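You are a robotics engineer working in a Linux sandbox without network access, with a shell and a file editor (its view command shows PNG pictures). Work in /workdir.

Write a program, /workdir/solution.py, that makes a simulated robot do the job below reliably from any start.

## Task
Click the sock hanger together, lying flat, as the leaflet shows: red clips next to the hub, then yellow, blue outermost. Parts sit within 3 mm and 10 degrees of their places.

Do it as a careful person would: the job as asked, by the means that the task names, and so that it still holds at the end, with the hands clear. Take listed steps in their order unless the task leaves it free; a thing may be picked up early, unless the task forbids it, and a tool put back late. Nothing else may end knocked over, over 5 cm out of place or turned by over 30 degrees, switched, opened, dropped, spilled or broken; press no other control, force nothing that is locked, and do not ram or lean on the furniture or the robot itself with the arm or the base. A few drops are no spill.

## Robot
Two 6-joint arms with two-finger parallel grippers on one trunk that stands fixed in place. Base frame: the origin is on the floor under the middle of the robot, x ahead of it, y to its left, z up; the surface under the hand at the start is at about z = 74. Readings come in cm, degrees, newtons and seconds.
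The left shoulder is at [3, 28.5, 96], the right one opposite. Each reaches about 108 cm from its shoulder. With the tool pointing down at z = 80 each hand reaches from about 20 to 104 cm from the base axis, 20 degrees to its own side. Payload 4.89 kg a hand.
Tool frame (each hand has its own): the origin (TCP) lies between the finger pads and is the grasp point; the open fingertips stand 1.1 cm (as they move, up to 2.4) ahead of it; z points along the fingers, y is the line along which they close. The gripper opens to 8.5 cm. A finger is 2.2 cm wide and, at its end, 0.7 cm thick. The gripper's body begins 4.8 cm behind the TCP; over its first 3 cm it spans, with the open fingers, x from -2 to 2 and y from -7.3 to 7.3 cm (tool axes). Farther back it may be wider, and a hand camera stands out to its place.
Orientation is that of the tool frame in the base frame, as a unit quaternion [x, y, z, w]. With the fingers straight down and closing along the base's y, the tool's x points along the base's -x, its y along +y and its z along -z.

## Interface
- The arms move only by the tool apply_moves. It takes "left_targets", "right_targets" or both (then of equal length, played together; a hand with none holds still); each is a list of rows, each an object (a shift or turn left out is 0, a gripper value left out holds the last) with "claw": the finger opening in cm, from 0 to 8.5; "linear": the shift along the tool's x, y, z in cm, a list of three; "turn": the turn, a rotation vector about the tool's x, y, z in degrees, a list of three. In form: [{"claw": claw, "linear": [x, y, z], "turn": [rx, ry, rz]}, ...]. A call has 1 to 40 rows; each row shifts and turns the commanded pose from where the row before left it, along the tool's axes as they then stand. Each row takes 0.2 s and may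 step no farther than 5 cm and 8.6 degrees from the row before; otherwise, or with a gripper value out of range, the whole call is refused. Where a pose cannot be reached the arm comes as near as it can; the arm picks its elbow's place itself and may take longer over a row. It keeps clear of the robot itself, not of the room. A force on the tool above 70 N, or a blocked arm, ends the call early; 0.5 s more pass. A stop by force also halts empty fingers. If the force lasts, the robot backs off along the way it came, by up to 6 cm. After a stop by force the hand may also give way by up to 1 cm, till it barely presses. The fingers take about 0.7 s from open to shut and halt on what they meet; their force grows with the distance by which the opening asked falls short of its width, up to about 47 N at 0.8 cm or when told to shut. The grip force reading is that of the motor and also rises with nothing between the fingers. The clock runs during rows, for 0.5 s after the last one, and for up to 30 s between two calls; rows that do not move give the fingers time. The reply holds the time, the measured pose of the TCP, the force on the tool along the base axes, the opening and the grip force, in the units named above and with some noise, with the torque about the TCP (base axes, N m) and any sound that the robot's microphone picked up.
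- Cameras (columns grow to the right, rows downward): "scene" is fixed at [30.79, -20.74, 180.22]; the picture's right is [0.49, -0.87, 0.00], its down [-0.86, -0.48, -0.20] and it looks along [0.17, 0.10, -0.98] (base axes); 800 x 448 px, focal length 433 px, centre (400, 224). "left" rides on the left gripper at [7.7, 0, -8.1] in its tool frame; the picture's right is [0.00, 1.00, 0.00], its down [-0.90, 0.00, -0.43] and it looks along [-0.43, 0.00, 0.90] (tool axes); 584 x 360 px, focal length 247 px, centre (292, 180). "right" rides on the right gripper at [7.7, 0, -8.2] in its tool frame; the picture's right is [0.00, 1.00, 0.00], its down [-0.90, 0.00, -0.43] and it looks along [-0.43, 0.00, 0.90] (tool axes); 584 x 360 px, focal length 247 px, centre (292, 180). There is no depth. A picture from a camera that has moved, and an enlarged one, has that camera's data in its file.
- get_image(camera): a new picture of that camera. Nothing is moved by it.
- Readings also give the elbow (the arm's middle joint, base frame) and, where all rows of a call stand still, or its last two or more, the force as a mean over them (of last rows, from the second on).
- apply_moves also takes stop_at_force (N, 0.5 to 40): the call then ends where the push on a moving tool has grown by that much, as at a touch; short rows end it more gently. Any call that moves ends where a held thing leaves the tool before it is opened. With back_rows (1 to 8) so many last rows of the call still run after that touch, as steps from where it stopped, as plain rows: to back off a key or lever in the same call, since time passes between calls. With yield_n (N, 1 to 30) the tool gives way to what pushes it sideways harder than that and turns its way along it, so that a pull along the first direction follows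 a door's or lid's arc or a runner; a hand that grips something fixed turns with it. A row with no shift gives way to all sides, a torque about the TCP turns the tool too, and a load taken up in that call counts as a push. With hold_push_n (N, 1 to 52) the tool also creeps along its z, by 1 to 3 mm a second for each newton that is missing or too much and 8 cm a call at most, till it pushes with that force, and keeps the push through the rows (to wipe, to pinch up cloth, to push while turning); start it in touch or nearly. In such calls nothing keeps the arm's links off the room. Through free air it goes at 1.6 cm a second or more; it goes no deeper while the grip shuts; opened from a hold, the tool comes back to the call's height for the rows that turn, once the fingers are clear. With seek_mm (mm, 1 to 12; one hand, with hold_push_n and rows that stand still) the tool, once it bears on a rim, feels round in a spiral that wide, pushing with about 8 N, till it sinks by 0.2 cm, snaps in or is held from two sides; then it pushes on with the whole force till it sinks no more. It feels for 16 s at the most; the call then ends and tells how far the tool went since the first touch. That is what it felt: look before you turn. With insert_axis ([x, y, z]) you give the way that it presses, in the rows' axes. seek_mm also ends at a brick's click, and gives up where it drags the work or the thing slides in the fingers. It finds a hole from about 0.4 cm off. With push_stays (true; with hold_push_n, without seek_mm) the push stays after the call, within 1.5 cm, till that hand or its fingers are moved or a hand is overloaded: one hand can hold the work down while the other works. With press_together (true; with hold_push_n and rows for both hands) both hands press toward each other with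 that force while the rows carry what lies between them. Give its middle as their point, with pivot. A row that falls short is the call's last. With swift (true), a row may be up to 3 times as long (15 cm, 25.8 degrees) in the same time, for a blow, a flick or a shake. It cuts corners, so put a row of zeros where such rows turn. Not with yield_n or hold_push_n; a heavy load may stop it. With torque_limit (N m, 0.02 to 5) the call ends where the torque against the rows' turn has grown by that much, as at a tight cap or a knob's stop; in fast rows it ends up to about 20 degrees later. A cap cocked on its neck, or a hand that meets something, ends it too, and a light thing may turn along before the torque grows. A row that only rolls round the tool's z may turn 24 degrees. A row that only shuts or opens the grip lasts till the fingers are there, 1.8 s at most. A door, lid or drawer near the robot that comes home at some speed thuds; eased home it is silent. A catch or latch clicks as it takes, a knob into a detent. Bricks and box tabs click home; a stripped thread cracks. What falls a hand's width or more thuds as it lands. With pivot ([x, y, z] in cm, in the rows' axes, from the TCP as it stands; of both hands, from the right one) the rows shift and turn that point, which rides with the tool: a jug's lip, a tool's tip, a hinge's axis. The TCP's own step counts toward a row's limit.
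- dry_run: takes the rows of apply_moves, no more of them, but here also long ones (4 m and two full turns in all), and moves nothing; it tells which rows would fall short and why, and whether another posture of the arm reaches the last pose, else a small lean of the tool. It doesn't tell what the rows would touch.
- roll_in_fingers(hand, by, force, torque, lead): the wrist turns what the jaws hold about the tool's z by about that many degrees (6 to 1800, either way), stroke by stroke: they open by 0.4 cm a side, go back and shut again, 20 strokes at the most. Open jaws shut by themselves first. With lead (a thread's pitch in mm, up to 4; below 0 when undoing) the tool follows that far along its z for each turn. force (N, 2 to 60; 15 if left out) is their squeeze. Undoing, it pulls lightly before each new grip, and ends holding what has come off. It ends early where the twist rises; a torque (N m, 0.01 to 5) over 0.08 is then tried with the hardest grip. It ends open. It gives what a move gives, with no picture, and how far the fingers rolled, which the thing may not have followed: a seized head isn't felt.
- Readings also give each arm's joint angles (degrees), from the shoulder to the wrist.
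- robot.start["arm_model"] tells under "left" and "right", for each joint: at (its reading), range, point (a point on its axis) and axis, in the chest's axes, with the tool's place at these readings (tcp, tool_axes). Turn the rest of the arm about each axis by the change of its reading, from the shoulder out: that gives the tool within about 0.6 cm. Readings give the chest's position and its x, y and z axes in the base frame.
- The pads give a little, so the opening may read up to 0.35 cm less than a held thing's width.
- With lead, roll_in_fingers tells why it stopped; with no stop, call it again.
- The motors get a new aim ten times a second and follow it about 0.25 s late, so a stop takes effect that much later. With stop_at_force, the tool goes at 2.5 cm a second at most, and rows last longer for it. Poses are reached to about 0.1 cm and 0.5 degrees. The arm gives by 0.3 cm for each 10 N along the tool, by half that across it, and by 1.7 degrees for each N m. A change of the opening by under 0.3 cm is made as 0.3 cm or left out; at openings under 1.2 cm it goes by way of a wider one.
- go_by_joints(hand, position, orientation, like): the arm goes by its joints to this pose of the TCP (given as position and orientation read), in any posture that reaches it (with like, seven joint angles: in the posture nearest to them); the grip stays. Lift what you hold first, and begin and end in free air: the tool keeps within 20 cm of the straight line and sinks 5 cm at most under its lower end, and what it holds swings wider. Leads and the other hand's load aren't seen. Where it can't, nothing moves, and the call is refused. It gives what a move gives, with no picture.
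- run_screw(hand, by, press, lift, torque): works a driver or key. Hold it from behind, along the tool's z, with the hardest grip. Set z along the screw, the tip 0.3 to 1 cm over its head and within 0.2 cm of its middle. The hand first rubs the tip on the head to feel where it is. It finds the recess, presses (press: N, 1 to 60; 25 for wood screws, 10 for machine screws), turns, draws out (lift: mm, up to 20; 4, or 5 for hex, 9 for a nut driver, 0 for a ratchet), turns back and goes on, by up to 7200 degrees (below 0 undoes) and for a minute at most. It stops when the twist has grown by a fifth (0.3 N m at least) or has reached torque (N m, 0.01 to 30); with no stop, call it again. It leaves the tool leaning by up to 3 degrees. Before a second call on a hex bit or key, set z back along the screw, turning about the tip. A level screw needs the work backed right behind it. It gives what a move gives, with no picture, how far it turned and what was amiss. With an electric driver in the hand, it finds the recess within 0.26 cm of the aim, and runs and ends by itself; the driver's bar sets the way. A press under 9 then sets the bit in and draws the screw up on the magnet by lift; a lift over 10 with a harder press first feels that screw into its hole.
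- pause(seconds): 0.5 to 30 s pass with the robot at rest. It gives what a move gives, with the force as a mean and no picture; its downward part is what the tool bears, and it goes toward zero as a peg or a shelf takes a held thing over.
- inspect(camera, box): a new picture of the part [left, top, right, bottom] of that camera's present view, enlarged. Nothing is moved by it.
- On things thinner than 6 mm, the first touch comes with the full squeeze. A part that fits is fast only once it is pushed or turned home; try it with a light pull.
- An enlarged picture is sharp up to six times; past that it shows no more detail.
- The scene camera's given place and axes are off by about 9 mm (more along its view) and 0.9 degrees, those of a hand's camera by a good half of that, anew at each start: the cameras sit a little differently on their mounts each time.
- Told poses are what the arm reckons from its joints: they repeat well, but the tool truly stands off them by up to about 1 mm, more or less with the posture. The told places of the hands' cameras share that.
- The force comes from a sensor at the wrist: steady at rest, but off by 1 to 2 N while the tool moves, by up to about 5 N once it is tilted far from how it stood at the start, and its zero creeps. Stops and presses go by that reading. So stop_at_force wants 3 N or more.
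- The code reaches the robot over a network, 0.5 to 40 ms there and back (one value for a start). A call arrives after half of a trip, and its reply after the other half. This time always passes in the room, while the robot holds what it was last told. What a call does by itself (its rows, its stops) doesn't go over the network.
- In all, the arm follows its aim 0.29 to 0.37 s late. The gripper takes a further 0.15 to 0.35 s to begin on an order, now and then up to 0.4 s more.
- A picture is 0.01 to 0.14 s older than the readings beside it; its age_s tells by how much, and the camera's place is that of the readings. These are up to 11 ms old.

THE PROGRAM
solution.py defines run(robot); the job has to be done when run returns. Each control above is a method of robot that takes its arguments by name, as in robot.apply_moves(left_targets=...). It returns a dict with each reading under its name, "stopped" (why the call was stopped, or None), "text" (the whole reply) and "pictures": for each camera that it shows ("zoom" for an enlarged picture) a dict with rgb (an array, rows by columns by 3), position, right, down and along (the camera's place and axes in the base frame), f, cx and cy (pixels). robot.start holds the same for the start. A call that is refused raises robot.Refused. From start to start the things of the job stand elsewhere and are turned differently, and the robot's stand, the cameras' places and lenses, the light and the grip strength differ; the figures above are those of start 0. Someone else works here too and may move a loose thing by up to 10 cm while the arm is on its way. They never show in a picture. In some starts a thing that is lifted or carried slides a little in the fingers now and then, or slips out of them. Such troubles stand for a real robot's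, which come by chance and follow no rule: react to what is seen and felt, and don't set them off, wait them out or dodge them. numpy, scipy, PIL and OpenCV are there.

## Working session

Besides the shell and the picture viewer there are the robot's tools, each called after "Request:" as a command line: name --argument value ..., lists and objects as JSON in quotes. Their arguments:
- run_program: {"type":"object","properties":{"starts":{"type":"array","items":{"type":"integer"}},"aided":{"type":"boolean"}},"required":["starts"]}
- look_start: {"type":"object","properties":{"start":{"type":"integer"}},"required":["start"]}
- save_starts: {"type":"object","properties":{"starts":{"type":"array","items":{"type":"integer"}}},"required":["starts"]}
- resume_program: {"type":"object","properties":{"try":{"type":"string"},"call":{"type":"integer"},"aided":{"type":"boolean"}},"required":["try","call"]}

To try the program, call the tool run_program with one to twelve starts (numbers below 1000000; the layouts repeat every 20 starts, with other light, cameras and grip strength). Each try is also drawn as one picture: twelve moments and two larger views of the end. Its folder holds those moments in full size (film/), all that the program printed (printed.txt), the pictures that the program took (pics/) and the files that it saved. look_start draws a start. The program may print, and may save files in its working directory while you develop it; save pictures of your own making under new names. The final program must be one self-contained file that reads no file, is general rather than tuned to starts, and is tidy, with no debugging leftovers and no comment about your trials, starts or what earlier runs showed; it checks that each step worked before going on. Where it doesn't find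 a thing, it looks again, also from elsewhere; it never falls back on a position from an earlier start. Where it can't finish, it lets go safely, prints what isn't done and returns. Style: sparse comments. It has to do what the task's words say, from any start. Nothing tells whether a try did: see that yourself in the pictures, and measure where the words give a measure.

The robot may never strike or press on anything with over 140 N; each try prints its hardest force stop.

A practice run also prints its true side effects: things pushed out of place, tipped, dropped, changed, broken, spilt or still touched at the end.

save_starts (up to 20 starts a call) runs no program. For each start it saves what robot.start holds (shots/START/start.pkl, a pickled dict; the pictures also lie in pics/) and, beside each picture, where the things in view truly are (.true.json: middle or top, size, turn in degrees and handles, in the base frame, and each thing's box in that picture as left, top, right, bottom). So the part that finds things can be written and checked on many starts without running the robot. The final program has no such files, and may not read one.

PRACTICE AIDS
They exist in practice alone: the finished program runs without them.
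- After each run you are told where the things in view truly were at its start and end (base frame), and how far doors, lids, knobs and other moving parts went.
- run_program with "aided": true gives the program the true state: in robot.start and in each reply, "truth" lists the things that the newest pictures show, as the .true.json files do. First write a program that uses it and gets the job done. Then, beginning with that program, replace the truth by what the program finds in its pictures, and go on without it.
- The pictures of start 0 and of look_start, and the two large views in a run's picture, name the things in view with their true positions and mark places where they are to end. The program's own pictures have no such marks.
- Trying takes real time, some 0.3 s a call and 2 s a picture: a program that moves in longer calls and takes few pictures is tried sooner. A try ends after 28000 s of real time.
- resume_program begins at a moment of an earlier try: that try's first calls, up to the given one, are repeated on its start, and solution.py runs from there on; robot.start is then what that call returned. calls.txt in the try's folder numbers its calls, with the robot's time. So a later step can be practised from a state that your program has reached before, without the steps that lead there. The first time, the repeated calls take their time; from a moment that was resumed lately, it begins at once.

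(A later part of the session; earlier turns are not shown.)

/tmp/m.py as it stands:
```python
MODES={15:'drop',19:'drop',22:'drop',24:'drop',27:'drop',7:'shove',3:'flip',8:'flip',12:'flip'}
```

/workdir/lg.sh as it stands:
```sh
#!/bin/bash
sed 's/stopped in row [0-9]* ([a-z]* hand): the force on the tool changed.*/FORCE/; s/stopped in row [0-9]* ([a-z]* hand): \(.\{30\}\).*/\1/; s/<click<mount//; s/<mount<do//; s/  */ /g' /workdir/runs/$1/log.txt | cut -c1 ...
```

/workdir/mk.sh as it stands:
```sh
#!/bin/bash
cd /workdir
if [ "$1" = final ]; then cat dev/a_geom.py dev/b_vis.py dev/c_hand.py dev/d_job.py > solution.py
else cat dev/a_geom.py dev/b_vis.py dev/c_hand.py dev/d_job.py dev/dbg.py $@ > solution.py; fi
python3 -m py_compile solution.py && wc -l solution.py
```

```bash
cd /workdir; W=150 ./lg.sh 025_start3 | grep -v "recognise.*score 0.[0-7]" | awk '/SABOTAGE rolled/{n++} n>=3' | head -90
```

```text
>>> Trying again: the right arm SABOTAGE rolled -72
 t258 l move<travel<search [59.56 1.3 90. ] yaw -0 miss [-0. 0.04 0.02] F [ 0.2 0.1 -0.1] w 8.51 
 ov139 recognise right arm score 0.80 n 292 moved [0.15 0.13 -0.33 | 0.1 -0.1 -1.3] at [54.83 2.68 73.95] yaw -24.7 tilt 0.1
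 ov140 recognise right arm score 0.80 n 292 moved [0.15 0.13 -0.33 | 0.1 -0.1 -1.3] at [54.83 2.68 73.95] yaw -24.7 tilt 0.1
 ov155 mirrored left arm score 0.54 n 277 moved [-0.15 -0.00 -0.10 | 0.5 1.2 -0.0] at [67.96 -3.36 73.87] yaw -24.7 tilt 1.3
 t266 l move<travel<pick [56. 2.18 82.97] yaw -24 miss [-0.02 0.04 0.02] F [0.3 0. 0.2] w 3.68 
 ov172 measure right arm score 0.82 n 371 moved [-0.23 0.01 -0.02 | 0.3 1.2 -0.0] at [54.63 2.79 74.46] yaw -24.7 tilt 1.2
 ov173 measure right arm score 0.92 n 371 moved [0.01 0.00 -0.00 | 0.0 0.0 0.0] at [54.84 2.68 73.97] yaw -24.7 tilt 0.0
 t269 l move<pick<click [56.01 2.18 78.9 ] yaw -25 miss [-0.01 0.04 0.02] F [0.1 0.1 0.1] w 3.68 
 t271 l feel<pick<click [56.03 2.16 76.99] yaw -25 miss [0.01 0.02 0.01] F [0.3 0. 0.3] w 3.68 
 t272 l grip<pick<click [56.03 2.16 77. ] yaw -25 miss [0.01 0.02 0.02] F [0. 0. 0.2] w 2.21 
 ov174 pick held right arm score 0.97 n 178 moved [0.03 0.01 0.00 | -0.1 -0.1 -0.1]
 t276 l move<carry<put_down [58.36 5.91 84.48] yaw -29 miss [-0.2 -0.44 -0.33] F [ 0.9 -0.3 -1.7] w 0.0 the held thing left the tool; 
 t278 l let_go<keep_hold<carry [58.35 5.89 84.51] yaw -29 miss [-0.01 -0.02 0.03] F [ 0.7 -0.6 -2.1] w 3.2 
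 t281 l move<let_go<keep_hold [59.03 7.03 89.69] yaw -29 miss [ 0.02 -0.05 0.04] F [ 0.1 0.3 -0.4] w 3.2 
>>> Trying again: the right arm slipped out
 t284 l move<travel<search [49.46 12.96 90. ] yaw -0 miss [-0.03 0.01 0.02] F [ 0.3 -0.1 -0.2] w 8.48 
 ov175 recognise hub score 0.89 n 315 moved [0.25 -0.03 -0.30 | -0.0 0.1 -50.1] at [52.5 12.97 73.98] yaw -50.1 tilt 0.1
 t286 l move<travel<search [59.16 0.39 89.96] yaw -0 miss [-0. 0.01 -0.02] F [0. 0.4 0. ] w 8.48 
 ov176 recognise right arm score 0.91 n 319 moved [0.12 0.14 -0.34 | -0.3 -0.1 -2.0] at [52.32 -1.54 73.93] yaw -25.4 tilt 0.4
 ov177 mirrored left arm score 0.56 n 353 moved [-0.12 -0.02 -0.10 | 0.1 1.0 -0.2] at [65.38 -7.77 73.86] yaw -25.6 tilt 0.9
 t293 l move<travel<park [ 44.98 50.01 106. ] yaw -0 miss [-0.02 0.01 0.02] F [-0.1 0. -0.2] w 8.48 
 t299 r move<travel<pick [53.45 -2.04 82.98] yaw -25 miss [-0.04 0.06 0.04] F [ 0.7 -0.4 0.3] w 3.65 
 ov178 measure right arm score 0.63 n 371 moved [-0.09 -0.01 -0.01 | 0.3 1.0 -0.5] at [52.23 -1.51 74.48] yaw -25.9 tilt 1.0
 ov179 measure right arm score 0.86 n 371 moved [0.18 -0.05 -0.00 | -0.1 -0.0 -0.3] at [52.46 -1.66 73.99] yaw -25.7 tilt 0.1
 ov180 measure right arm score 0.86 n 371 moved [0.21 -0.06 -0.01 | -0.7 -0.2 -0.3] at [52.48 -1.69 73.92] yaw -25.7 tilt 0.7
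 t301 r move<pick<click [53.52 -2.25 78.92] yaw -26 miss [-0.11 -0.02 0.02] F [ 0.6 -0.1 0.2] w 3.65 
 t303 r feel<pick<click [53.58 -2.21 76.99] yaw -26 miss [-0.05 0.02 -0.01] F [0.7 0.4 0.1] w 3.65 
 t305 r grip<pick<click [53.58 -2.21 76.99] yaw -26 miss [-0.05 0.02 -0.01] F [0.2 0. 0.1] w 2.21 
 ov181 pick held right arm score 0.86 n 179 moved [0.01 -0.03 0.00 | -0.0 -0.1 0.0]
 t308 r move<carry<thread [54.46 7.1 80.15] yaw -50 miss [-0.12 -0.02 -0.04] F [ 0.4 0.4 -0.1] w 2.21 
 ov182 thread held right arm score 0.88 n 179 moved [0.00 0.00 -0.00 | 0.0 -0.0 -0.1]
 ov183 thread hub score 0.76 n 304 moved [0.18 0.08 -0.00 | 0.2 -0.0 -0.3] at [52.68 12.88 73.98] yaw -50.4 tilt 0.2
 t310 r move<thread<thread [54.83 10.37 80.19] yaw -50 miss [0. 0.03 0.01] F [ 0.7 -0.4 -0.5] w 2.21 
 t314 r feel<thread<thread [54.84 10.41 77.12] yaw -50 miss [0.01 0.06 0.4 ] F [ 0.3 -0.5 1.3] w 2.21 FORCE
 THREAD True above seat [-0.05 0.05 0.11 | -0.0 -0.2 0.0]
 ov184 straighten hub score 0.88 n 235 moved [-0.10 0.02 0.01 | -0.1 -0.0 0.8] at [52.63 12.97 74.01] yaw -49.6 tilt 0.1
 t315 r straighten<click<click [54.83 10.39 77.54] yaw -50 miss [-0.02 -0.03 0.02] F [ 0.2 -0.4 -0.3] w 2.21 
 t316 r feel<straighten<click [54.84 10.42 77.13] yaw -50 miss [-0.01 0. 0.51] F [0.4 0. 0.5] w 2.21 FORCE
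 ov185 straighten hub score 0.88 n 235 moved [-0.08 0.03 -0.00 | -0.1 -0.1 0.8] at [52.65 12.96 74. ] yaw -49.7 tilt 0.1
 t318 r press<click<click [54.85 10.38 77.12] yaw -50 miss [ 0.01 -0.04 0.24] F [0.2 0.4 4.1] w 2.21 
 t318 r press<click<click [54.87 10.42 77.11] yaw -50 miss [0.03 0. 0.48] F [-1.7 -1.7 10.7] w 2.21 
 t319 r press<click<click [54.88 10.42 77.1 ] yaw -50 miss [0.04 0. 0.72] F [-2.2 -0.6 14.5] w 2.21 
 t320 r press<click<click [54.89 10.42 77. ] yaw -50 miss [0.05 0. 0.87] F [-3.6 -3.1 18.5] w 2.21 ['heard: snap']
 t322 r let_go<click<click [54.87 10.43 77. ] yaw -50 miss [-0.02 0.01 0. ] F [ 0.1 0.1 -0.4] w 3.2 
 t324 r move<let_go<click [54.77 10.41 82.1 ] yaw -50 miss [-0.12 -0. -0.9 ] F [ 0.6 0.2 -0.6] w 3.2 
 ov186 on_seat right arm score 0.94 n 185 moved [-0.03 0.07 -0.08 | -0.8 -0.5 0.7] at [54.05 11.33 73.91] yaw -49.8 tilt 0.9
 ov187 on_seat hub score 0.80 n 206 moved [-0.08 0.06 0.00 | 0.0 -0.0 0.5] at [52.67 12.98 74. ] yaw -50.0 tilt 0.1
 CHECK right arm True
MOUNTED right arm real 499
 t331 r move<travel<park [ 44.92 -49.98 106. ] yaw 0 miss [-0.08 0.02 0. ] F [ 0.8 0.2 -0.5] w 3.2 
 t334 l move<travel<pick [57.6 46.33 83.34] yaw -0 miss [ 0.03 -0.03 0. ] F [0.3 0.3 0.2] w 3.6 
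 ov188 measure left arm score 0.95 n 293 moved [-0.04 -0.14 -0.00 | -0.0 0.2 0.1] at [58.83 46.22 74.47] yaw -0.0 tilt 0.2
 ov189 measure left arm score 0.74 n 296 moved [0.24 -0.14 0.00 | -0.0 -0.1 0.4] at [59.11 46.22 73.98] yaw 0.3 tilt 0.1
 t337 l move<pick<click [57.51 46.2 79.44] yaw -0 miss [-0.02 -0.02 0.06] F [ 0.4 -0.1 0.6] w 3.6 
 t339 l feel<pick<click [57.56 46.22 77.53] yaw -0 miss [ 0.03 -0. 0.05] F [0.1 0.2 0.2] w 3.6 
 t341 l grip<pick<click [57.56 46.22 77.54] yaw -0 miss [ 0.03 -0. 0.06] F [-0.4 -0.1 1.2] w 2.21 
 ov190 pick held left arm score 0.97 n 174 moved [0.01 -0.01 -0.00 | -0.1 0.1 -0.2]
 t345 l move<carry<put_down [53.23 31.37 84.89] yaw 1 miss [ 0.01 -0.03 0.1 ] F [ 1.6 -0.5 -2.7] w 2.21 
 t351 l feel<put_down<put_aside [53.18 31.31 79.3 ] yaw 1 miss [-0.04 -0.08 1.16] F [ 1.5 -0.5 -2.5] w 2.21 FORCE
 t352 l let_go<put_down<put_aside [53.18 31.28 79.53] yaw 0 miss [ 0. -0.03 0.23] F [-1.2 -4.1 9.6] w 3.07 
 t356 l move<let_go<put_down [53.2 32.76 84.24] yaw 0 miss [ 0.03 0.02 -0.03] F [ 0.2 0.3 -0.4] w 3.2 
>>> Trying again: the left arm SABOTAGE rolled -72
 t358 l move<travel<search [44.13 29.04 89.93] yaw 0 miss [-0.04 0.06 -0.05] F [ 0.4 0.3 -0.1] w 8.51 
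 ov191 recognise left arm score 0.93 n 342 moved [-0.03 -0.31 -0.32 | 0.1 0.2 -1.7] at [55.02 26.94 73.96] yaw -1.7 tilt 0.2
 ov192 mirrored right arm score 0.53 n 350 moved [0.14 -0.02 -0.05 | -0.4 0.2 0.0] at [40.56 27.36 73.96] yaw -1.7 tilt 0.5
 t362 l move<travel<pick [53.73 26.98 82.91] yaw -2 miss [ 0.01 0.01 -0.05] F [0.5 0. 0.6] w 3.65 
 ov193 measure left arm score 0.66 n 294 moved [0.18 0.01 -0.00 | 0.2 -0.3 -0.1] at [55.2 26.94 74.47] yaw -1.9 tilt 0.4
 ov194 measure left arm score 0.93 n 293 moved [-0.00 0.01 0.00 | -0.0 0.1 -0.1] at [55.01 26.94 73.98] yaw -1.8 tilt 0.1
 t364 l move<pick<click [53.67 26.96 78.92] yaw -2 miss [-0.05 -0.02 0.04] F [0. 0.3 0.4] w 3.65 
 t366 l feel<pick<click [53.77 26.99 76.91] yaw -2 miss [ 0.05 0.01 -0.07] F [ 0.1 -0.1 0.4] w 3.65 
 t368 l grip<pick<click [53.76 26.99 76.93] yaw -2 miss [ 0.04 0.01 -0.05] F [ 0.1 -0.1 0.1] w 2.21 
 ov195 pick held left arm score 0.97 n 173 moved [0.01 0.01 -0.00 | -0.0 0.1 0.2]
 t376 l move<carry<put_down [45.29 18.22 84.83] yaw -180 miss [0.03 0.04 0.01] F [ 1.8 -1.4 -1.8] w 2.21 
 t379 l feel<put_down<put_aside [45.31 18.23 82.38] yaw -180 miss [0.04 0.04 4.24] F [ 1.3 -1.3 -1.2] w 0.0 the held thing left the tool; 
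 t380 l let_go<keep_hold<put_down [45.31 18.22 82.37] yaw -180 miss [ 0. -0.01 -0.01] F [ 1.3 -1.4 -1.1] w 3.2 
 t384 l move<let_go<keep_hold [45.35 16.77 87.35] yaw -180 miss [ 0.03 -0.03 0. ] F [ 0.2 -0.2 -0.1] w 3.2 
>>> Trying again: the left arm slipped out
 t391 l move<travel<search [48.31 21.34 89.93] yaw 0 miss [-0.02 0.02 -0.05] F [0.1 0.1 0.1] w 8.48 
 ov209 recognise left arm score 0.88 n 251 moved [-14.81 -0.43 0.53 | 1.0 0.4 178.5] at [43.71 27.94 75.15] yaw -75.1 tilt 179.3
 ov210 recognise left arm score 0.85 n 251 moved [-14.76 -0.32 0.18 | -8.6 1.8 177.7] at [43.68 27.82 75.53] yaw 79.5 tilt 178.5
 ov211 recognise left arm score 0.88 n 251 moved [-14.74 -0.44 1.85 | 8.4 0.4 178.3] at [43.71 27.95 75.13] yaw -59.6 tilt 179.2
 ov212 mirrored right arm score 0.46 n 262 moved [-0.30 -0.01 0.00 | 3.9 -1.2 0.6] at [57.04 21.28 75.31] yaw -159.9 tilt 175.5
SABOTAGE on its back left arm
 t398 l move<travel<pick [43.72 27.88 82.71] yaw -26 miss [-0.01 -0.01 0.01] F [0.2 0. 0.3] w 3.65 
 ov213 measure left arm score 0.21 n 169 moved [0.13 0.36 -0.00 | -0.0 -0.0 5.1] at [44. 27.87 74.48] yaw -70.0 tilt 0.0
 ov214 measure left arm score 0.21 n 159 moved [-0.11 -0.07 0.00 | 0.0 -0.0 -9.8] at [43.51 28. 73.98] yaw -84.9 tilt 0.0
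 ov215 measure left arm score 0.97 n 255 moved [-0.14 0.02 0.11 | 0.3 0.6 -0.1] at [43.75 27.86 75.28] yaw 164.6 tilt 179.4
 t400 l move<pick<hand_over [43.81 27.88 78.62] yaw -26 miss [-0.04 0.03 0.03] F [0.4 0.1 0.3] w 3.65 
 t402 l feel<pick<hand_over [43.85 27.79 76.85] yaw -26 miss [ 0.01 -0.04 0.16] F [0.3 0. 0.7] w 3.65 FORCE
```

```bash
cd /workdir; for s in 3 19; do W=170 ./lg.sh 025_start$s | grep -v "recognise.*score 0.[0-7]" | awk '/hand_over/{f=1} f{print; n++} n>=30{exit}'; echo; done
```

```text
 t400 l move<pick<hand_over [43.81 27.88 78.62] yaw -26 miss [-0.04 0.03 0.03] F [0.4 0.1 0.3] w 3.65 
 t402 l feel<pick<hand_over [43.85 27.79 76.85] yaw -26 miss [ 0.01 -0.04 0.16] F [0.3 0. 0.7] w 3.65 FORCE
 t404 l grip<pick<hand_over [43.85 27.79 76.87] yaw -26 miss [0. 0. 0.02] F [-0.7 0. 2.7] w 2.21 
 ov216 pick held left arm score 0.81 n 116 moved [-0.03 -0.07 -0.00 | -0.0 -0.1 -0.2]
 t406 l move<carry<hand_over [43.5 26.25 82.04] yaw -25 miss [ 3.92 24.44 0.88] F [0.2 0.3 0.1] w 0.0 the held thing left the tool; 
 t407 l let_go<keep_hold<carry [43.5 26.25 82.04] yaw -25 miss [0. 0. 0.] F [0.4 0.3 0. ] w 3.2 
 t409 l move<let_go<keep_hold [43.52 26.29 88.03] yaw -25 miss [-0.02 -0.04 -0.01] F [0.1 0.1 0. ] w 3.2 
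>>> Trying again: the left arm slipped out
 t412 l move<travel<search [49.65 12.97 89.97] yaw 0 miss [-0.02 -0.01 -0.01] F [0. 0.3 0. ] w 8.51 
 ov218 recognise joined score 0.83 n 554 moved [-0.67 0.33 -0.25 | -0.2 0.1 -1.4] at [52.5 13.1 74.03] yaw -49.7 tilt 0.2
 t416 l move<travel<search [47.04 23.52 89.93] yaw 0 miss [-0.02 -0.03 -0.05] F [ 0.3 -0.2 0.2] w 8.51 
 ov230 recognise left arm score 0.85 n 351 moved [0.03 0.29 0.65 | -0.2 -3.8 -0.4] at [44.45 30. 75.09] yaw 153.1 tilt 90.2
 ov236 mirrored right arm score 0.61 n 326 moved [0.28 -0.14 0.03 | -0.5 -0.5 -1.5] at [57.25 23.56 75.14] yaw 152.1 tilt 90.8
 t422 l move<travel<pick [50.91 26.47 84.23] yaw -26 miss [ 0.04 0. -0. ] F [ 0. -0.2 0.3] w 1.92 
 ov237 measure left arm score 0.27 n 325 moved [-1.44 0.88 -0.00 | 0.0 -0.1 -0.6] at [45.3 28.56 74.48] yaw 152.5 tilt 0.1
 ov238 measure left arm score 0.34 n 307 moved [-0.19 1.50 0.00 | -0.0 0.4 0.2] at [43.9 28.57 73.98] yaw 153.3 tilt 0.4
 ov239 measure left arm score 0.82 n 261 moved [-0.05 0.04 -0.03 | 0.9 0.2 0.2] at [44.47 30. 75.12] yaw 153.1 tilt 89.4
 t425 l move<pick<turn_up [50.92 26.57 80.12] yaw -26 miss [-0.01 0.02 0.01] F [0.1 0.1 0.2] w 1.92 
 t427 l feel<pick<turn_up [50.91 26.56 78.25] yaw -27 miss [-0. 0.03 0.04] F [0.3 0.3 0.5] w 1.92 
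 t428 l grip<pick<turn_up [50.92 26.56 78.25] yaw -27 miss [0.01 0.03 0.04] F [0.2 0.2 0.5] w 0.48 
 ov240 pick held left arm score 0.95 n 59 moved [0.01 0.05 -0.00 | -0.1 -0.0 1.0]
 t436 l move<carry<put_down [44.03 17.49 82.31] yaw 179 miss [-0.1 0. 0.04] F [ 0.7 -0.6 -0.5] w 0.48 
 t441 l feel<put_down<put_aside [44.16 17.34 77.18] yaw 179 miss [ 0.06 -0.15 1.58] F [ 0.9 -0.5 0.6] w 0.48 FORCE
 t443 l let_go<put_down<put_aside [44.15 17.34 77.18] yaw 179 miss [-0.01 0. 0. ] F [ 0.6 -0.6 -0.4] w 1.47 
 t446 l move<let_go<put_down [44.06 16.29 82.75] yaw 179 miss [-0.07 0.01 0.01] F [ 0.1 0.4 -0.3] w 1.47 
>>> Trying again: the left arm had rolled over
 t454 l move<travel<search [49.38 13.21 90.03] yaw 0 miss [-0.12 0.11 0.05] F [0.3 0.4 0.1] w 8.51 
 t459 l move<travel<search [ 46.37 13.12 107.97] yaw 0 miss [-0.13 0.02 -0.01] F [0.3 0.1 0.1] w 8.51 
 t464 l move<travel<search [41.17 19.69 89.99] yaw 0 miss [ 0. -0.05 0.01] F [0. 0. 0.5] w 8.51 
 ov246 recognise left arm score 0.90 n 408 moved [-0.08 -0.08 -0.30 | 0.2 0.3 -0.5] at [51.22 19.17 73.98] yaw -0.5 tilt 0.4

 t202 l move<pick<hand_over [54.55 27.79 78.59] yaw 138 miss [-0. 0.01 0.01] F [-0.2 -0.2 0.1] w 3.56 
 t204 l feel<pick<hand_over [54.53 27.75 76.77] yaw 138 miss [-0.04 -0.04 0.09] F [ 0.1 -0.4 0.3] w 3.56 FORCE
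 t206 l grip<pick<hand_over [54.62 27.74 76.74] yaw 138 miss [ 0.09 -0.01 -0.03] F [-0.4 -0.4 0.2] w 2.2 
 ov148 pick held right arm score 0.86 n 132 moved [-0.02 0.04 0.00 | -0.1 -0.1 -0.1]
 t213 l move<carry<hand_over [64.41 1.8 81. ] yaw -0 miss [ 0.16 0.02 -0.11] F [2.2 0. 0.4] w 2.2 
 t218 r move<travel<pick [57.14 -5.24 87.07] yaw 0 miss [-0.08 0.08 0.1 ] F [-1.3 0.5 0.3] w 1.83 
 ov149 measure right arm score 0.33 n 259 moved [-1.48 -0.47 0.00 | -0.1 -0.0 -1.0] at [65.98 1.19 74.48] yaw 179.0 tilt 0.1
 ov150 measure right arm score 0.31 n 261 moved [-1.49 -0.85 -0.00 | -0.1 0.0 -1.0] at [65.99 1.57 73.98] yaw 179.0 tilt 0.1
 ov151 measure right arm score 0.81 n 249 moved [-0.18 0.13 0.02 | 0.2 0.2 -0.0] at [64.68 0.79 80.01] yaw 179.5 tilt 129.7
 t221 r move<pick<hand_over [57.24 -2.61 83.78] yaw 0 miss [-0.15 -0.02 0.02] F [-1.2 0.2 0.2] w 1.83 
 t223 r feel<pick<hand_over [57.37 -1.35 82.38] yaw 0 miss [-0.01 0.03 0.09] F [-1. 0.2 0.4] w 1.83 
 t225 r grip<pick<hand_over [57.37 -1.35 82.38] yaw 0 miss [-0.01 0.03 0.09] F [-1.4 0.2 0.1] w 0.47 
 ov152 pick held right arm score 0.88 n 65 moved [0.06 -0.18 0.00 | -0.0 0.2 -0.0]
 t226 l let_go<hand_over<turn_up [64.41 1.8 81.01] yaw -0 miss [0. 0. 0.01] F [2.2 0. 0.1] w 3.25 
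 t230 l move<let_go<hand_over [64.51 10.98 93.24] yaw -0 miss [ 0.01 -0.02 0.04] F [-0.2 0.1 -0.3] w 3.25 
 t235 l move<travel<park [ 45.04 49.93 106.17] yaw -0 miss [ 0.04 -0.07 0.2 ] F [ 0.1 -0.1 -0.5] w 3.25 
 t240 r move<carry<put_down [53.17 -0.39 82.27] yaw 30 miss [-0.04 0.04 0.08] F [ 2. -1. 2.] w 0.47 
 t246 r feel<put_down<put_aside [53.11 -0.24 77.12] yaw 30 miss [-0.09 0.17 1.59] F [ 2.1 -0.6 2.6] w 0.47 FORCE
 t247 r let_go<put_down<put_aside [53.11 -0.24 77.12] yaw 30 miss [0. 0. 0.] F [ 2.3 -0.6 2.1] w 1.49 
 t250 r move<let_go<put_down [52.63 0.71 82.68] yaw 30 miss [0.05 0.03 0. ] F [ 0. -0.3 0.1] w 1.49 
>>> Trying again: the right arm had rolled over
 t256 r move<travel<park [ 45.15 -50.02 105.94] yaw 0 miss [ 0.15 -0.02 -0.04] F [ 0.1 0.1 -0.1] w 1.49 
 t261 l move<travel<search [60.02 8.19 89.92] yaw -0 miss [-0.02 -0.12 -0.05] F [-0.3 -0.1 0. ] w 8.53 
 ov153 recognise hub score 0.90 n 289 moved [0.29 0.11 -0.30 | -0.1 0.1 -75.0] at [63.04 8.36 73.96] yaw -75.0 tilt 0.2
 t266 l move<travel<park [ 45.09 49.93 106.07] yaw -0 miss [ 0.09 -0.07 0.1 ] F [-0.1 -0.5 -0.5] w 8.53 
 t271 r move<travel<search [51.43 -2.28 90.01] yaw 0 miss [0.05 0.01 0.03] F [ 0.2 -0.7 -0.1] w 8.49 
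 ov162 recognise right arm score 0.80 n 354 moved [-0.05 -0.12 -0.62 | -14.9 3.2 -2.9] at [60.53 1.41 74.06] yaw -151.7 tilt 5.2
 ov170 mirrored left arm score 0.53 n 292 moved [-0.15 0.00 -0.22 | -1.2 0.8 -0.0] at [47.82 -5.45 74.07] yaw -151.7 tilt 3.9
 t282 r move<travel<park [ 44.98 -50.01 105.93] yaw -0 miss [-0.02 -0.01 -0.05] F [-0.1 -0.1 -0.1] w 8.49 
 t290 l move<travel<pick [59.07 1.47 83.09] yaw -152 miss [-0.05 -0.11 0.01] F [0. 0.1 0.3] w 3.6 
```

```bash
cd /workdir; echo "MODES={15:'drop',22:'drop',27:'drop',1:'drop',5:'drop',9:'drop',13:'drop',17:'drop',7:'shove',12:'rank'}" > /tmp/m.py; ./mk.sh dev/sab.py /tmp/m.py
```

```text
1417 solution.py
```

Request:
run_program --starts '[15,22,27,1,5,9,13,17,7,12]'

```text
start 15: the program ran to its end; ended at 855 s after 454 calls; force stops 0; side effects: none; picture: runs/026_start15/film.png
truly, at the start (base frame, cm): hanger hub middle [47.1, -0.5, 75.0], turned -83.0 degrees; left hanger arm middle [45.8, 36.3, 75.2], turned 2.0 degrees; right hanger arm middle [45.6, 30.9, 75.2], turned 2.0 degrees; hanger hook middle [51.9, 25.2, 75.2], turned -88.0 degrees; hub cover middle [38.4, 24.9, 75.0], turned -88.0 degrees; red sock clip middle [55.7, -26.3, 75.1], turned -86.0 degrees; yellow sock clip middle [43.5, -37.6, 75.1], turned -86.0 degrees; blue sock clip middle [43.1, -32.4, 75.1], turned -86.0 degrees; red sock clip middle [56.5, -36.6, 75.1], turned -86.0 degrees; yellow sock clip middle [42.7, -27.2, 75.1], turned -86.0 degrees; blue sock clip middle [56.1, -31.4, 75.1], turned -86.0 degrees; grey arm tray middle [45.8, 30.3, 74.5], turned -88.0 degrees; sock hanger leaflet middle [77.7, -9.2, 87.3], turned -84.0 degrees; grey clip tray middle [48.4, -32.0, 74.5], turned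 -86.0 degrees
truly, at the end (base frame, cm): hanger hub middle [47.3, -0.6, 75.1], turned -84.0 degrees; left hanger arm middle [45.9, 8.7, 74.7], turned -83.0 degrees; right hanger arm middle [48.0, -9.9, 74.7], turned -84.0 degrees; hanger hook middle [54.1, 0.2, 74.7], turned -84.0 degrees; hub cover middle [47.3, -0.6, 76.0], turned -125.0 degrees; red sock clip middle [44.2, -8.1, 74.6], turned -83.0 degrees; yellow sock clip middle [42.1, 10.5, 74.6], turned -83.0 degrees; blue sock clip middle [41.5, 15.0, 74.6], turned -83.0 degrees; red sock clip middle [42.6, 6.0, 74.6], turned -83.0 degrees; yellow sock clip middle [44.7, -12.5, 74.6], turned -84.0 degrees; blue sock clip middle [45.2, -17.0, 74.6], turned -84.0 degrees; grey clip tray middle [48.4, -32.0, 74.5], turned -86.0 degrees; grey arm tray middle [45.8, 30.3, 74.5], turned -88.0 degrees
Trying again: the right arm slipped out
Trying again: the left arm is not where it was
Trying again: the left arm slipped out
Trying again: the hook slipped out
Trying again: the cover slipped out
Trying again: the red clip of the left arm slipped out
Trying again: the yellow clip of the left arm slipped out
Trying again: the yellow clip of the left arm needs another grip
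Trying again: the blue clip of the right arm slipped out
Trying again: the blue clip of the left arm slipped out
The hanger is clicked together.

start 22: the program ran to its end; ended at 1029 s after 510 calls; force stops 0; side effects: none; picture: runs/026_start22/film.png
truly, at the start (base frame, cm): hanger hub middle [49.7, 11.0, 75.0], turned -77.0 degrees; left hanger arm middle [45.2, 45.7, 75.2], turned 2.0 degrees; right hanger arm middle [44.9, 40.3, 75.2], turned 2.0 degrees; hanger hook middle [51.3, 34.6, 75.2], turned -88.0 degrees; hub cover middle [37.8, 34.3, 75.0], turned -88.0 degrees; red sock clip middle [52.7, -19.3, 75.1], turned -93.0 degrees; yellow sock clip middle [39.2, -29.0, 75.1], turned -93.0 degrees; blue sock clip middle [39.5, -23.8, 75.1], turned -93.0 degrees; red sock clip middle [52.2, -29.7, 75.1], turned -93.0 degrees; yellow sock clip middle [39.7, -18.6, 75.1], turned -93.0 degrees; blue sock clip middle [52.5, -24.5, 75.1], turned -93.0 degrees; grey clip tray middle [44.7, -24.1, 74.5], turned -93.0 degrees; grey arm tray middle [45.2, 39.7, 74.5], turned -88.0 degrees; sock hanger leaflet middle [75.6, 6.3, 87.3], turned -81.0 degrees
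truly, at the end (base frame, cm): hanger hub middle [48.0, 10.9, 75.1], turned -61.0 degrees; left hanger arm middle [43.1, 18.9, 74.7], turned -60.0 degrees; right hanger arm middle [52.4, 2.6, 74.7], turned -60.0 degrees; hanger hook middle [54.0, 14.2, 74.7], turned -61.0 degrees; hub cover middle [48.0, 10.9, 76.0], turned 59.0 degrees; red sock clip middle [48.1, 2.7, 74.6], turned -60.0 degrees; yellow sock clip middle [38.8, 19.0, 74.6], turned -60.0 degrees; blue sock clip middle [36.6, 22.9, 74.6], turned -60.0 degrees; red sock clip middle [41.1, 15.1, 74.6], turned -60.0 degrees; yellow sock clip middle [50.3, -1.1, 74.6], turned -60.0 degrees; blue sock clip middle [52.6, -5.0, 74.6], turned -61.0 degrees; grey arm tray middle [45.2, 39.7, 74.5], turned -88.0 degrees; grey clip tray middle [44.7, -24.1, 74.5], turned -93.0 degrees
Trying again: the right arm slipped out
Trying again: the right arm had rolled over
Trying again: the left arm slipped out
Trying again: the hook slipped out
Trying again: the cover slipped out
Trying again: the red clip of the right arm slipped out
Trying again: the red clip of the right arm lies another way up
Trying again: the red clip of the right arm had rolled over
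Trying again: the red clip of the right arm had rolled over
Trying again: the yellow clip of the right arm slipped out
Trying again: the yellow clip of the right arm had rolled over
Trying again: the yellow clip of the left arm slipped out
The hanger is clicked together.

start 27: the program ran to its end; ended at 841 s after 443 calls; force stops 0; side effects: none; picture: runs/026_start27/film.png
truly, at the start (base frame, cm): hanger hub middle [46.9, 2.3, 75.0], turned -110.0 degrees; left hanger arm middle [45.3, 41.2, 75.2], turned -3.0 degrees; right hanger arm middle [44.7, 35.8, 75.2], turned -3.0 degrees; hanger hook middle [50.5, 29.6, 75.2], turned -93.0 degrees; hub cover middle [37.1, 30.4, 75.0], turned -93.0 degrees; red sock clip middle [55.8, -21.5, 75.1], turned -82.0 degrees; yellow sock clip middle [44.3, -33.6, 75.1], turned -82.0 degrees; blue sock clip middle [43.6, -28.4, 75.1], turned -82.0 degrees; red sock clip middle [57.2, -31.8, 75.1], turned -82.0 degrees; yellow sock clip middle [42.9, -23.3, 75.1], turned -82.0 degrees; blue sock clip middle [56.5, -26.7, 75.1], turned -82.0 degrees; sock hanger leaflet middle [71.3, 7.4, 87.3], turned -89.0 degrees; grey clip tray middle [48.8, -27.7, 74.5], turned -82.0 degrees; grey arm tray middle [44.8, 35.2, 74.5], turned -93.0 degrees
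truly, at the end (base frame, cm): hanger hub middle [44.1, 2.5, 75.1], turned -111.0 degrees; left hanger arm middle [47.2, 11.3, 74.7], turned -111.0 degrees; right hanger arm middle [40.5, -6.2, 74.7], turned -111.0 degrees; hanger hook middle [50.5, 0.0, 74.7], turned -111.0 degrees; hub cover middle [44.1, 2.5, 76.0], turned 124.0 degrees; red sock clip middle [37.9, -2.8, 74.6], turned -111.0 degrees; yellow sock clip middle [44.6, 14.7, 74.6], turned -112.0 degrees; blue sock clip middle [46.2, 18.9, 74.6], turned -111.0 degrees; red sock clip middle [43.0, 10.5, 74.6], turned -110.0 degrees; yellow sock clip middle [36.3, -7.0, 74.6], turned -111.0 degrees; blue sock clip middle [34.7, -11.2, 74.6], turned -110.0 degrees; grey arm tray middle [44.8, 35.2, 74.5], turned -93.0 degrees; grey clip tray middle [48.8, -27.7, 74.5], turned -82.0 degrees
Trying again: the right arm slipped out
Trying again: the right arm had rolled over
Trying again: the left arm slipped out
Trying again: the hook slipped out
Trying again: the cover slipped out
Trying again: the yellow clip of the right arm slipped out
Trying again: the yellow clip of the left arm slipped out
Trying again: the blue clip of the right arm slipped out
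The hanger is clicked together.

start 1: the program ran to its end; ended at 955 s after 516 calls; force stops 1, the hardest at 76 N; side effects: none; picture: runs/026_start1/film.png
truly, at the start (base frame, cm): hanger hub middle [63.8, 1.7, 75.0], turned -76.0 degrees; left hanger arm middle [63.1, 35.8, 75.2], turned -6.0 degrees; right hanger arm middle [62.1, 30.5, 75.2], turned -6.0 degrees; hanger hook middle [67.6, 24.0, 75.2], turned -96.0 degrees; hub cover middle [54.2, 25.6, 75.0], turned -96.0 degrees; red sock clip middle [69.3, -27.9, 75.1], turned -95.0 degrees; yellow sock clip middle [55.4, -37.1, 75.1], turned -95.0 degrees; blue sock clip middle [55.9, -31.9, 75.1], turned -95.0 degrees; red sock clip middle [68.4, -38.3, 75.1], turned -95.0 degrees; yellow sock clip middle [56.4, -26.7, 75.1], turned -95.0 degrees; blue sock clip middle [68.9, -33.1, 75.1], turned -95.0 degrees; grey clip tray middle [61.2, -32.4, 74.5], turned -95.0 degrees; grey arm tray middle [62.3, 29.9, 74.5], turned -96.0 degrees; sock hanger leaflet middle [89.3, -4.7, 87.3], turned -90.0 degrees
truly, at the end (base frame, cm): hanger hub middle [63.8, 0.7, 75.1], turned -62.0 degrees; left hanger arm middle [59.2, 8.9, 74.7], turned -62.0 degrees; right hanger arm middle [67.9, -7.8, 74.7], turned -62.0 degrees; hanger hook middle [69.9, 3.9, 74.7], turned -62.0 degrees; hub cover middle [63.8, 0.7, 76.0], turned -168.0 degrees; red sock clip middle [63.7, -7.4, 74.6], turned -62.0 degrees; yellow sock clip middle [54.9, 9.1, 74.6], turned -61.0 degrees; blue sock clip middle [52.8, 13.1, 74.6], turned -62.0 degrees; red sock clip middle [57.0, 5.1, 74.6], turned -62.0 degrees; yellow sock clip middle [65.7, -11.4, 74.6], turned -63.0 degrees; blue sock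 clip middle [67.8, -15.4, 74.6], turned -63.0 degrees; grey clip tray middle [61.2, -32.4, 74.5], turned -95.0 degrees; grey arm tray middle [62.3, 29.9, 74.5], turned -96.0 degrees
Trying again: the right arm slipped out
Trying again: the left arm slipped out
Trying again: the left arm had rolled over
Trying again: the hook slipped out
Trying again: the cover slipped out
Trying again: the red clip of the right arm slipped out
Trying again: the red clip of the right arm did not click
Trying again: the red clip of the left arm slipped out
Trying again: the yellow clip of the left arm slipped out
Trying again: the blue clip of the right arm slipped out
Trying again: the fingers did not get the blue clip of the right arm
Trying again: the fingers did not get the blue clip of the right arm
Trying again: the blue clip of the left arm slipped out
The hanger is clicked together.

start 5: the program ran to its end; ended at 1907 s after 893 calls; force stops 0; side effects: none; picture: runs/026_start5/film.png
truly, at the start (base frame, cm): hanger hub middle [65.9, 0.1, 75.0], turned -104.0 degrees; left hanger arm middle [60.8, 36.0, 75.2], turned 3.0 degrees; right hanger arm middle [60.7, 30.6, 75.2], turned 3.0 degrees; hanger hook middle [67.1, 25.1, 75.2], turned -87.0 degrees; hub cover middle [53.7, 24.5, 75.0], turned -87.0 degrees; red sock clip middle [67.5, -29.0, 75.1], turned -90.0 degrees; yellow sock clip middle [54.5, -39.4, 75.1], turned -90.0 degrees; blue sock clip middle [54.5, -34.2, 75.1], turned -90.0 degrees; red sock clip middle [67.5, -39.4, 75.1], turned -90.0 degrees; yellow sock clip middle [54.5, -29.0, 75.1], turned -90.0 degrees; blue sock clip middle [67.5, -34.2, 75.1], turned -90.0 degrees; grey clip tray middle [59.8, -34.2, 74.5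], turned -90.0 degrees; grey arm tray middle [60.9, 30.1, 74.5], turned -87.0 degrees; sock hanger leaflet middle [86.2, -4.0, 87.3], turned -89.0 degrees
truly, at the end (base frame, cm): hanger hub middle [59.8, -2.3, 75.1], turned -101.0 degrees; left hanger arm middle [61.4, 7.0, 74.7], turned -101.0 degrees; right hanger arm middle [57.7, -11.4, 74.7], turned -101.0 degrees; hanger hook middle [66.5, -3.6, 74.7], turned -102.0 degrees; hub cover middle [59.8, -2.3, 76.0], turned 44.0 degrees; red sock clip middle [54.6, -8.5, 74.6], turned -101.0 degrees; yellow sock clip middle [59.8, 4.2, 75.8], turned 153.0 degrees; blue sock clip middle [54.5, -34.2, 75.1], turned -90.0 degrees; red sock clip middle [57.5, 5.6, 74.6], turned -103.0 degrees; yellow sock clip middle [53.8, -12.9, 74.6], turned -101.0 degrees; blue sock clip middle [67.5, -34.2, 75.1], turned -90.0 degrees; grey clip tray middle [59.8, -34.2, 74.5], turned -90.0 degrees; grey arm tray middle [60.9, 30.1, 74.5], turned -87.0 degrees
ing again: the red clip of the left arm slipped out
Trying again: the fingers did not get the red clip of the left arm
Trying again: the red clip of the left arm did not click
Trying again: the yellow clip of the right arm slipped out
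Trying again: the yellow clip of the right arm had rolled over
Trying again: the yellow clip of the left arm slipped out
Trying again: the yellow clip of the left arm is not where it was
Trying again: the yellow clip of the left arm is not where it was
Trying again: the yellow clip of the left arm is not where it was
Trying again: the yellow clip of the left arm is not where it was
Trying again: the yellow clip of the left arm is not where it was
Trying again: the yellow clip of the left arm is not where it was
Trying again: the yellow clip of the left arm is not where it was
Trying again: the yellow clip of the left arm lies another way up
Trying again: the yellow clip of the left arm is not where it was
Trying again: the yellow clip of the left arm is not where it was
Trying again: the yellow clip of the left arm is not where it was
Trying again: the yellow clip of the left arm is not where it was
Trying again: the yellow clip of the left arm is not where it was
Trying again: the yellow clip of the left arm is not where it was
Trying again: the yellow clip of the left arm is not where it was
Trying again: the yellow clip of the left arm lies another way up
Trying again: the fingers did not get the yellow clip of the left arm
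Trying again: the yellow clip of the left arm is not where it was
Trying again: the yellow clip of the left arm is not where it was
Trying again: the yellow clip of the left arm is not where it was
Trying again: the yellow clip of the left arm is not where it was
Trying again: the yellow clip of the left arm is not where it was
Trying again: the yellow clip of the left arm is not where it was
Trying again: the yellow clip of the left arm is not where it was
Trying again: the yellow clip of the left arm is not where it was
Trying again: the yellow clip of the left arm is not where it was
Trying again: the yellow clip of the left arm is not where it was
Trying again: the yellow clip of the left arm lies another way up
Trying again: the yellow clip of the left arm lies another way up
Trying again: the yellow clip of the left arm is not where it was
Stopped: the yellow clip of the left arm is not where it was
Not clicked on: yellow clip of the left arm, blue clip of the right arm, blue clip of the left arm

start 9: the program ran to its end; ended at 720 s after 393 calls; force stops 0; side effects: none; picture: runs/026_start9/film.png
truly, at the start (base frame, cm): hanger hub middle [64.1, -2.0, 75.0], turned -94.0 degrees; left hanger arm middle [61.6, 36.1, 75.2], turned 12.0 degrees; right hanger arm middle [62.3, 30.8, 75.2], turned 12.0 degrees; hanger hook middle [69.5, 26.3, 75.2], turned -78.0 degrees; hub cover middle [56.3, 23.6, 75.0], turned -78.0 degrees; red sock clip middle [68.1, -28.4, 75.1], turned -88.0 degrees; yellow sock clip middle [55.5, -39.2, 75.1], turned -88.0 degrees; blue sock clip middle [55.3, -34.0, 75.1], turned -88.0 degrees; red sock clip middle [68.4, -38.8, 75.1], turned -88.0 degrees; yellow sock clip middle [55.1, -28.9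, 75.1], turned -88.0 degrees; blue sock clip middle [68.3, -33.6, 75.1], turned -88.0 degrees; grey arm tray middle [62.6, 30.3, 74.5], turned -78.0 degrees; grey clip tray middle [60.6, -33.9, 74.5], turned -88.0 degrees; sock hanger leaflet middle [92.1, 1.3, 87.3], turned -85.0 degrees
truly, at the end (base frame, cm): hanger hub middle [64.7, -2.0, 75.1], turned -94.0 degrees; left hanger arm middle [65.1, 7.4, 74.7], turned -94.0 degrees; right hanger arm middle [63.8, -11.3, 74.7], turned -94.0 degrees; hanger hook middle [71.5, -2.5, 74.7], turned -94.0 degrees; hub cover middle [64.7, -2.0, 76.0], turned 120.0 degrees; red sock clip middle [60.3, -8.8, 74.6], turned -94.0 degrees; yellow sock clip middle [61.6, 9.9, 74.6], turned -94.0 degrees; blue sock clip middle [61.9, 14.3, 74.6], turned -94.0 degrees; red sock clip middle [61.3, 5.4, 74.6], turned -94.0 degrees; yellow sock clip middle [60.0, -13.3, 74.6], turned -94.0 degrees; blue sock clip middle [59.7, -17.8, 74.6], turned -94.0 degrees; grey clip tray middle [60.6, -33.9, 74.5], turned -88.0 degrees; grey arm tray middle [62.6, 30.3, 74.5], turned -78.0 degrees
Trying again: the right arm slipped out
Trying again: the left arm slipped out
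Trying again: the hook slipped out
Trying again: the fingers did not get the hook
Trying again: the cover slipped out
Trying again: the red clip of the left arm slipped out
Trying again: the yellow clip of the right arm slipped out
Trying again: the yellow clip of the right arm lies another way up
The hanger is clicked together.

start 13: the program ran to its end; ended at 1074 s after 551 calls; force stops 0; side effects: none; picture: runs/026_start13/film.png
truly, at the start (base frame, cm): hanger hub middle [71.5, 2.2, 75.0], turned -72.0 degrees; left hanger arm middle [67.8, 40.8, 75.2], turned -1.0 degrees; right hanger arm middle [67.3, 35.4, 75.2], turned -1.0 degrees; hanger hook middle [73.4, 29.5, 75.2], turned -91.0 degrees; hub cover middle [60.0, 29.8, 75.0], turned -91.0 degrees; red sock clip middle [71.8, -21.3, 75.1], turned -86.0 degrees; yellow sock clip middle [59.6, -32.6, 75.1], turned -86.0 degrees; blue sock clip middle [59.2, -27.4, 75.1], turned -86.0 degrees; red sock clip middle [72.6, -31.7, 75.1], turned -86.0 degrees; yellow sock clip middle [58.9, -22.2, 75.1], turned -86.0 degrees; blue sock clip middle [72.2, -26.5, 75.1], turned -86.0 degrees; grey clip tray middle [64.5, -27.0, 74.5], turned -86.0 degrees; grey arm tray middle [67.5, 34.9, 74.5], turned -91.0 degrees
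truly, at the end (base frame, cm): hanger hub middle [67.3, 5.7, 75.1], turned -59.0 degrees; left hanger arm middle [62.4, 13.7, 74.7], turned -60.0 degrees; right hanger arm middle [71.9, -2.5, 74.7], turned -59.0 degrees; hanger hook middle [73.2, 9.2, 74.7], turned -59.0 degrees; hub cover middle [67.3, 5.7, 76.0], turned -178.0 degrees; red sock clip middle [67.6, -2.4, 74.6], turned -59.0 degrees; yellow sock clip middle [58.1, 13.7, 74.6], turned -60.0 degrees; blue sock clip middle [72.2, -10.1, 74.6], turned -59.0 degrees; red sock clip middle [60.4, 9.9, 74.6], turned -60.0 degrees; yellow sock clip middle [69.9, -6.2, 74.6], turned -59.0 degrees; blue sock clip middle [55.8, 17.6, 74.6], turned -60.0 degrees; grey arm tray middle [67.5, 34.9, 74.5], turned -91.0 degrees; grey clip tray middle [64.5, -27.0, 74.5], turned -86.0 degrees
Trying again: the hub is not where it was
Trying again: the right arm slipped out
Trying again: the left arm slipped out
Trying again: the left arm had rolled over
Trying again: the hook slipped out
Trying again: the cover slipped out
Trying again: the red clip of the right arm slipped out
Trying again: the red clip of the right arm did not click
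Trying again: the red clip of the left arm slipped out
Trying again: the yellow clip of the right arm slipped out
Trying again: the yellow clip of the left arm slipped out
Trying again: the yellow clip of the left arm had rolled over
Trying again: the blue clip of the right arm slipped out
Trying again: the blue clip of the left arm slipped out
The hanger is clicked together.

start 17: the program ran to its end; ended at 857 s after 473 calls; force stops 0; side effects: none; picture: runs/026_start17/film.png
truly, at the start (base frame, cm): hanger hub middle [61.3, 13.2, 75.0], turned -129.0 degrees; left hanger arm middle [59.5, 50.9, 75.2], turned -6.0 degrees; right hanger arm middle [58.5, 45.6, 75.2], turned -6.0 degrees; hanger hook middle [64.0, 39.1, 75.2], turned -96.0 degrees; hub cover middle [50.7, 40.7, 75.0], turned -96.0 degrees; red sock clip middle [62.0, -11.6, 75.1], turned -89.0 degrees; yellow sock clip middle [49.1, -22.1, 75.1], turned -89.0 degrees; blue sock clip middle [49.1, -16.9, 75.1], turned -89.0 degrees; red sock clip middle [62.1, -22.0, 75.1], turned -89.0 degrees; yellow sock clip middle [49.0, -11.8, 75.1], turned -89.0 degrees; blue sock clip middle [62.1, -16.8, 75.1], turned -89.0 degrees; grey clip tray middle [54.4, -16.9, 74.5], turned -89.0 degrees; grey arm tray middle [58.7, 45.0, 74.5], turned -96.0 degrees; sock hanger leaflet middle [83.0, 7.8, 87.3], turned -81.0 degrees
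truly, at the end (base frame, cm): hanger hub middle [54.6, 12.4, 75.1], turned -111.0 degrees; left hanger arm middle [57.6, 21.3, 74.7], turned -110.0 degrees; right hanger arm middle [51.1, 3.7, 74.7], turned -110.0 degrees; hanger hook middle [61.0, 10.1, 74.7], turned -110.0 degrees; hub cover middle [54.6, 12.4, 76.0], turned 123.0 degrees; red sock clip middle [48.5, 7.2, 74.6], turned -111.0 degrees; yellow sock clip middle [55.0, 24.7, 74.6], turned -111.0 degrees; blue sock clip middle [45.3, -1.3, 74.6], turned -110.0 degrees; red sock clip middle [53.4, 20.4, 74.6], turned -110.0 degrees; yellow sock clip middle [46.9, 2.9, 74.6], turned -110.0 degrees; blue sock clip middle [56.5, 28.9, 74.6], turned -110.0 degrees; grey arm tray middle [58.7, 45.0, 74.5], turned -96.0 degrees; sock hanger leaflet middle [83.0, 7.8, 87.3], turned -81.0 degrees
Trying again: the right arm slipped out
Trying again: the right arm had rolled over
Trying again: the left arm slipped out
Trying again: the hook slipped out
Trying again: the cover slipped out
Trying again: the red clip of the right arm slipped out
Trying again: the red clip of the left arm slipped out
Trying again: the red clip of the left arm had rolled over
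Trying again: the yellow clip of the left arm slipped out
Trying again: the blue clip of the left arm slipped out
The hanger is clicked together.

start 7: the program ran to its end; ended at 724 s after 381 calls; force stops 0; side effects: none; picture: runs/026_start7/film.png
truly, at the start (base frame, cm): hanger hub middle [46.9, 2.3, 75.0], turned -110.0 degrees; left hanger arm middle [45.3, 41.2, 75.2], turned -3.0 degrees; right hanger arm middle [44.7, 35.8, 75.2], turned -3.0 degrees; hanger hook middle [50.5, 29.6, 75.2], turned -93.0 degrees; hub cover middle [37.1, 30.4, 75.0], turned -93.0 degrees; red sock clip middle [55.8, -21.5, 75.1], turned -82.0 degrees; yellow sock clip middle [44.3, -33.6, 75.1], turned -82.0 degrees; blue sock clip middle [43.6, -28.4, 75.1], turned -82.0 degrees; red sock clip middle [57.2, -31.8, 75.1], turned -82.0 degrees; yellow sock clip middle [42.9, -23.3, 75.1], turned -82.0 degrees; blue sock clip middle [56.5, -26.7, 75.1], turned -82.0 degrees; sock hanger leaflet middle [71.3, 7.4, 87.3], turned -89.0 degrees; grey clip tray middle [48.8, -27.7, 74.5], turned -82.0 degrees; grey arm tray middle [44.8, 35.2, 74.5], turned -93.0 degrees
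truly, at the end (base frame, cm): hanger hub middle [42.3, 6.8, 75.1], turned -88.0 degrees; left hanger arm middle [41.7, 16.2, 74.7], turned -88.0 degrees; right hanger arm middle [42.4, -2.6, 74.7], turned -88.0 degrees; hanger hook middle [49.2, 7.1, 74.7], turned -87.0 degrees; hub cover middle [42.3, 6.8, 76.0], turned 179.0 degrees; red sock clip middle [38.7, -0.4, 74.6], turned -88.0 degrees; yellow sock clip middle [38.0, 18.3, 74.6], turned -88.0 degrees; blue sock clip middle [37.9, 22.7, 74.6], turned -88.0 degrees; red sock clip middle [38.2, 13.7, 74.6], turned -88.0 degrees; yellow sock clip middle [38.9, -4.9, 74.6], turned -88.0 degrees; blue sock clip middle [39.0, -9.4, 74.6], turned -88.0 degrees; grey arm tray middle [44.8, 35.2, 74.5], turned -93.0 degrees; grey clip tray middle [48.8, -27.7, 74.5], turned -82.0 degrees
Trying again: the right arm is not where it was
Trying again: the right arm lies another way up
Trying again: the right arm is not where it was
Trying again: the hub is not where it was
Trying again: the hub is not where it was
The hanger is clicked together.

start 12: the program ran to its end; ended at 2775 s after 1957 calls; force stops 0; side effects: none; picture: runs/026_start12/film.png
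truly, at the start (base frame, cm): hanger hub middle [61.6, 0.7, 75.0], turned -77.0 degrees; left hanger arm middle [55.1, 35.6, 75.2], turned -1.0 degrees; right hanger arm middle [54.6, 30.2, 75.2], turned -1.0 degrees; hanger hook middle [60.6, 24.3, 75.2], turned -91.0 degrees; hub cover middle [47.2, 24.6, 75.0], turned -91.0 degrees; red sock clip middle [64.2, -27.1, 75.1], turned -85.0 degrees; yellow sock clip middle [52.1, -38.5, 75.1], turned -85.0 degrees; blue sock clip middle [51.6, -33.3, 75.1], turned -85.0 degrees; red sock clip middle [65.0, -37.4, 75.1], turned -85.0 degrees; yellow sock clip middle [51.2, -28.1, 75.1], turned -85.0 degrees; blue sock clip middle [64.6, -32.3, 75.1], turned -85.0 degrees; grey clip tray middle [56.9, -32.9, 74.5], turned -85.0 degrees; grey arm tray middle [54.8, 29.7, 74.5], turned -91.0 degrees
truly, at the end (base frame, cm): hanger hub middle [63.4, -1.4, 75.1], turned -133.0 degrees; left hanger arm middle [69.6, 5.7, 74.7], turned -132.0 degrees; right hanger arm middle [56.9, -8.1, 74.7], turned -133.0 degrees; hanger hook middle [68.5, -6.0, 74.7], turned -132.0 degrees; hub cover middle [63.4, -1.4, 76.0], turned 137.0 degrees; red sock clip middle [55.8, -3.9, 74.6], turned -133.0 degrees; yellow sock clip middle [68.4, 9.8, 74.6], turned -132.0 degrees; blue sock clip middle [71.4, 13.1, 74.7], turned -131.0 degrees; red sock clip middle [65.3, 6.4, 74.6], turned -132.0 degrees; yellow sock clip middle [52.7, -7.2, 74.6], turned -133.0 degrees; blue sock clip middle [49.6, -10.6, 74.6], turned -132.0 degrees; grey clip tray middle [56.9, -32.9, 74.5], turned -85.0 degrees; grey arm tray middle [54.8, 29.7, 74.5], turned -91.0 degrees
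 not click
Trying again: the blue clip of the right arm did not click
Trying again: the blue clip of the right arm did not click
Trying again: the blue clip of the right arm did not click
Trying again: the blue clip of the right arm did not click
Trying again: the blue clip of the right arm is not where it was
Trying again: the blue clip of the right arm did not click
Trying again: the blue clip of the right arm did not click
Trying again: the blue clip of the right arm did not click
Trying again: the blue clip of the right arm did not click
Trying again: the blue clip of the right arm did not click
Trying again: the blue clip of the left arm did not click
Trying again: the blue clip of the left arm did not click
Trying again: the blue clip of the left arm did not click
Trying again: the blue clip of the left arm did not click
Trying again: the blue clip of the left arm did not click
Trying again: the blue clip of the left arm did not click
Trying again: the blue clip of the left arm did not click
Trying again: the blue clip of the left arm did not click
Trying again: the blue clip of the left arm did not click
Trying again: the blue clip of the left arm did not click
Trying again: the blue clip of the left arm did not click
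Trying again: the blue clip of the left arm did not click
Trying again: the blue clip of the left arm did not click
Trying again: the blue clip of the left arm did not click
Trying again: the blue clip of the left arm did not click
Trying again: the blue clip of the left arm did not click
Trying again: the blue clip of the left arm did not click
Trying again: the blue clip of the left arm did not click
Trying again: the blue clip of the left arm did not click
Trying again: the blue clip of the left arm did not click
Trying again: the blue clip of the left arm did not click
Trying again: the blue clip of the left arm did not click
Trying again: the blue clip of the left arm did not click
Trying again: the blue clip of the left arm did not click
Trying again: the blue clip of the left arm did not click
Trying again: the blue clip of the left arm did not click
Trying again: the blue clip of the left arm did not click
Trying again: the blue clip of the left arm did not click
Trying again: the blue clip of the left arm did not click
Trying again: the blue clip of the left arm did not click
Trying again: the blue clip of the left arm did not click
Stopped: the blue clip of the left arm did not click
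Not clicked on: blue clip of the left arm
```

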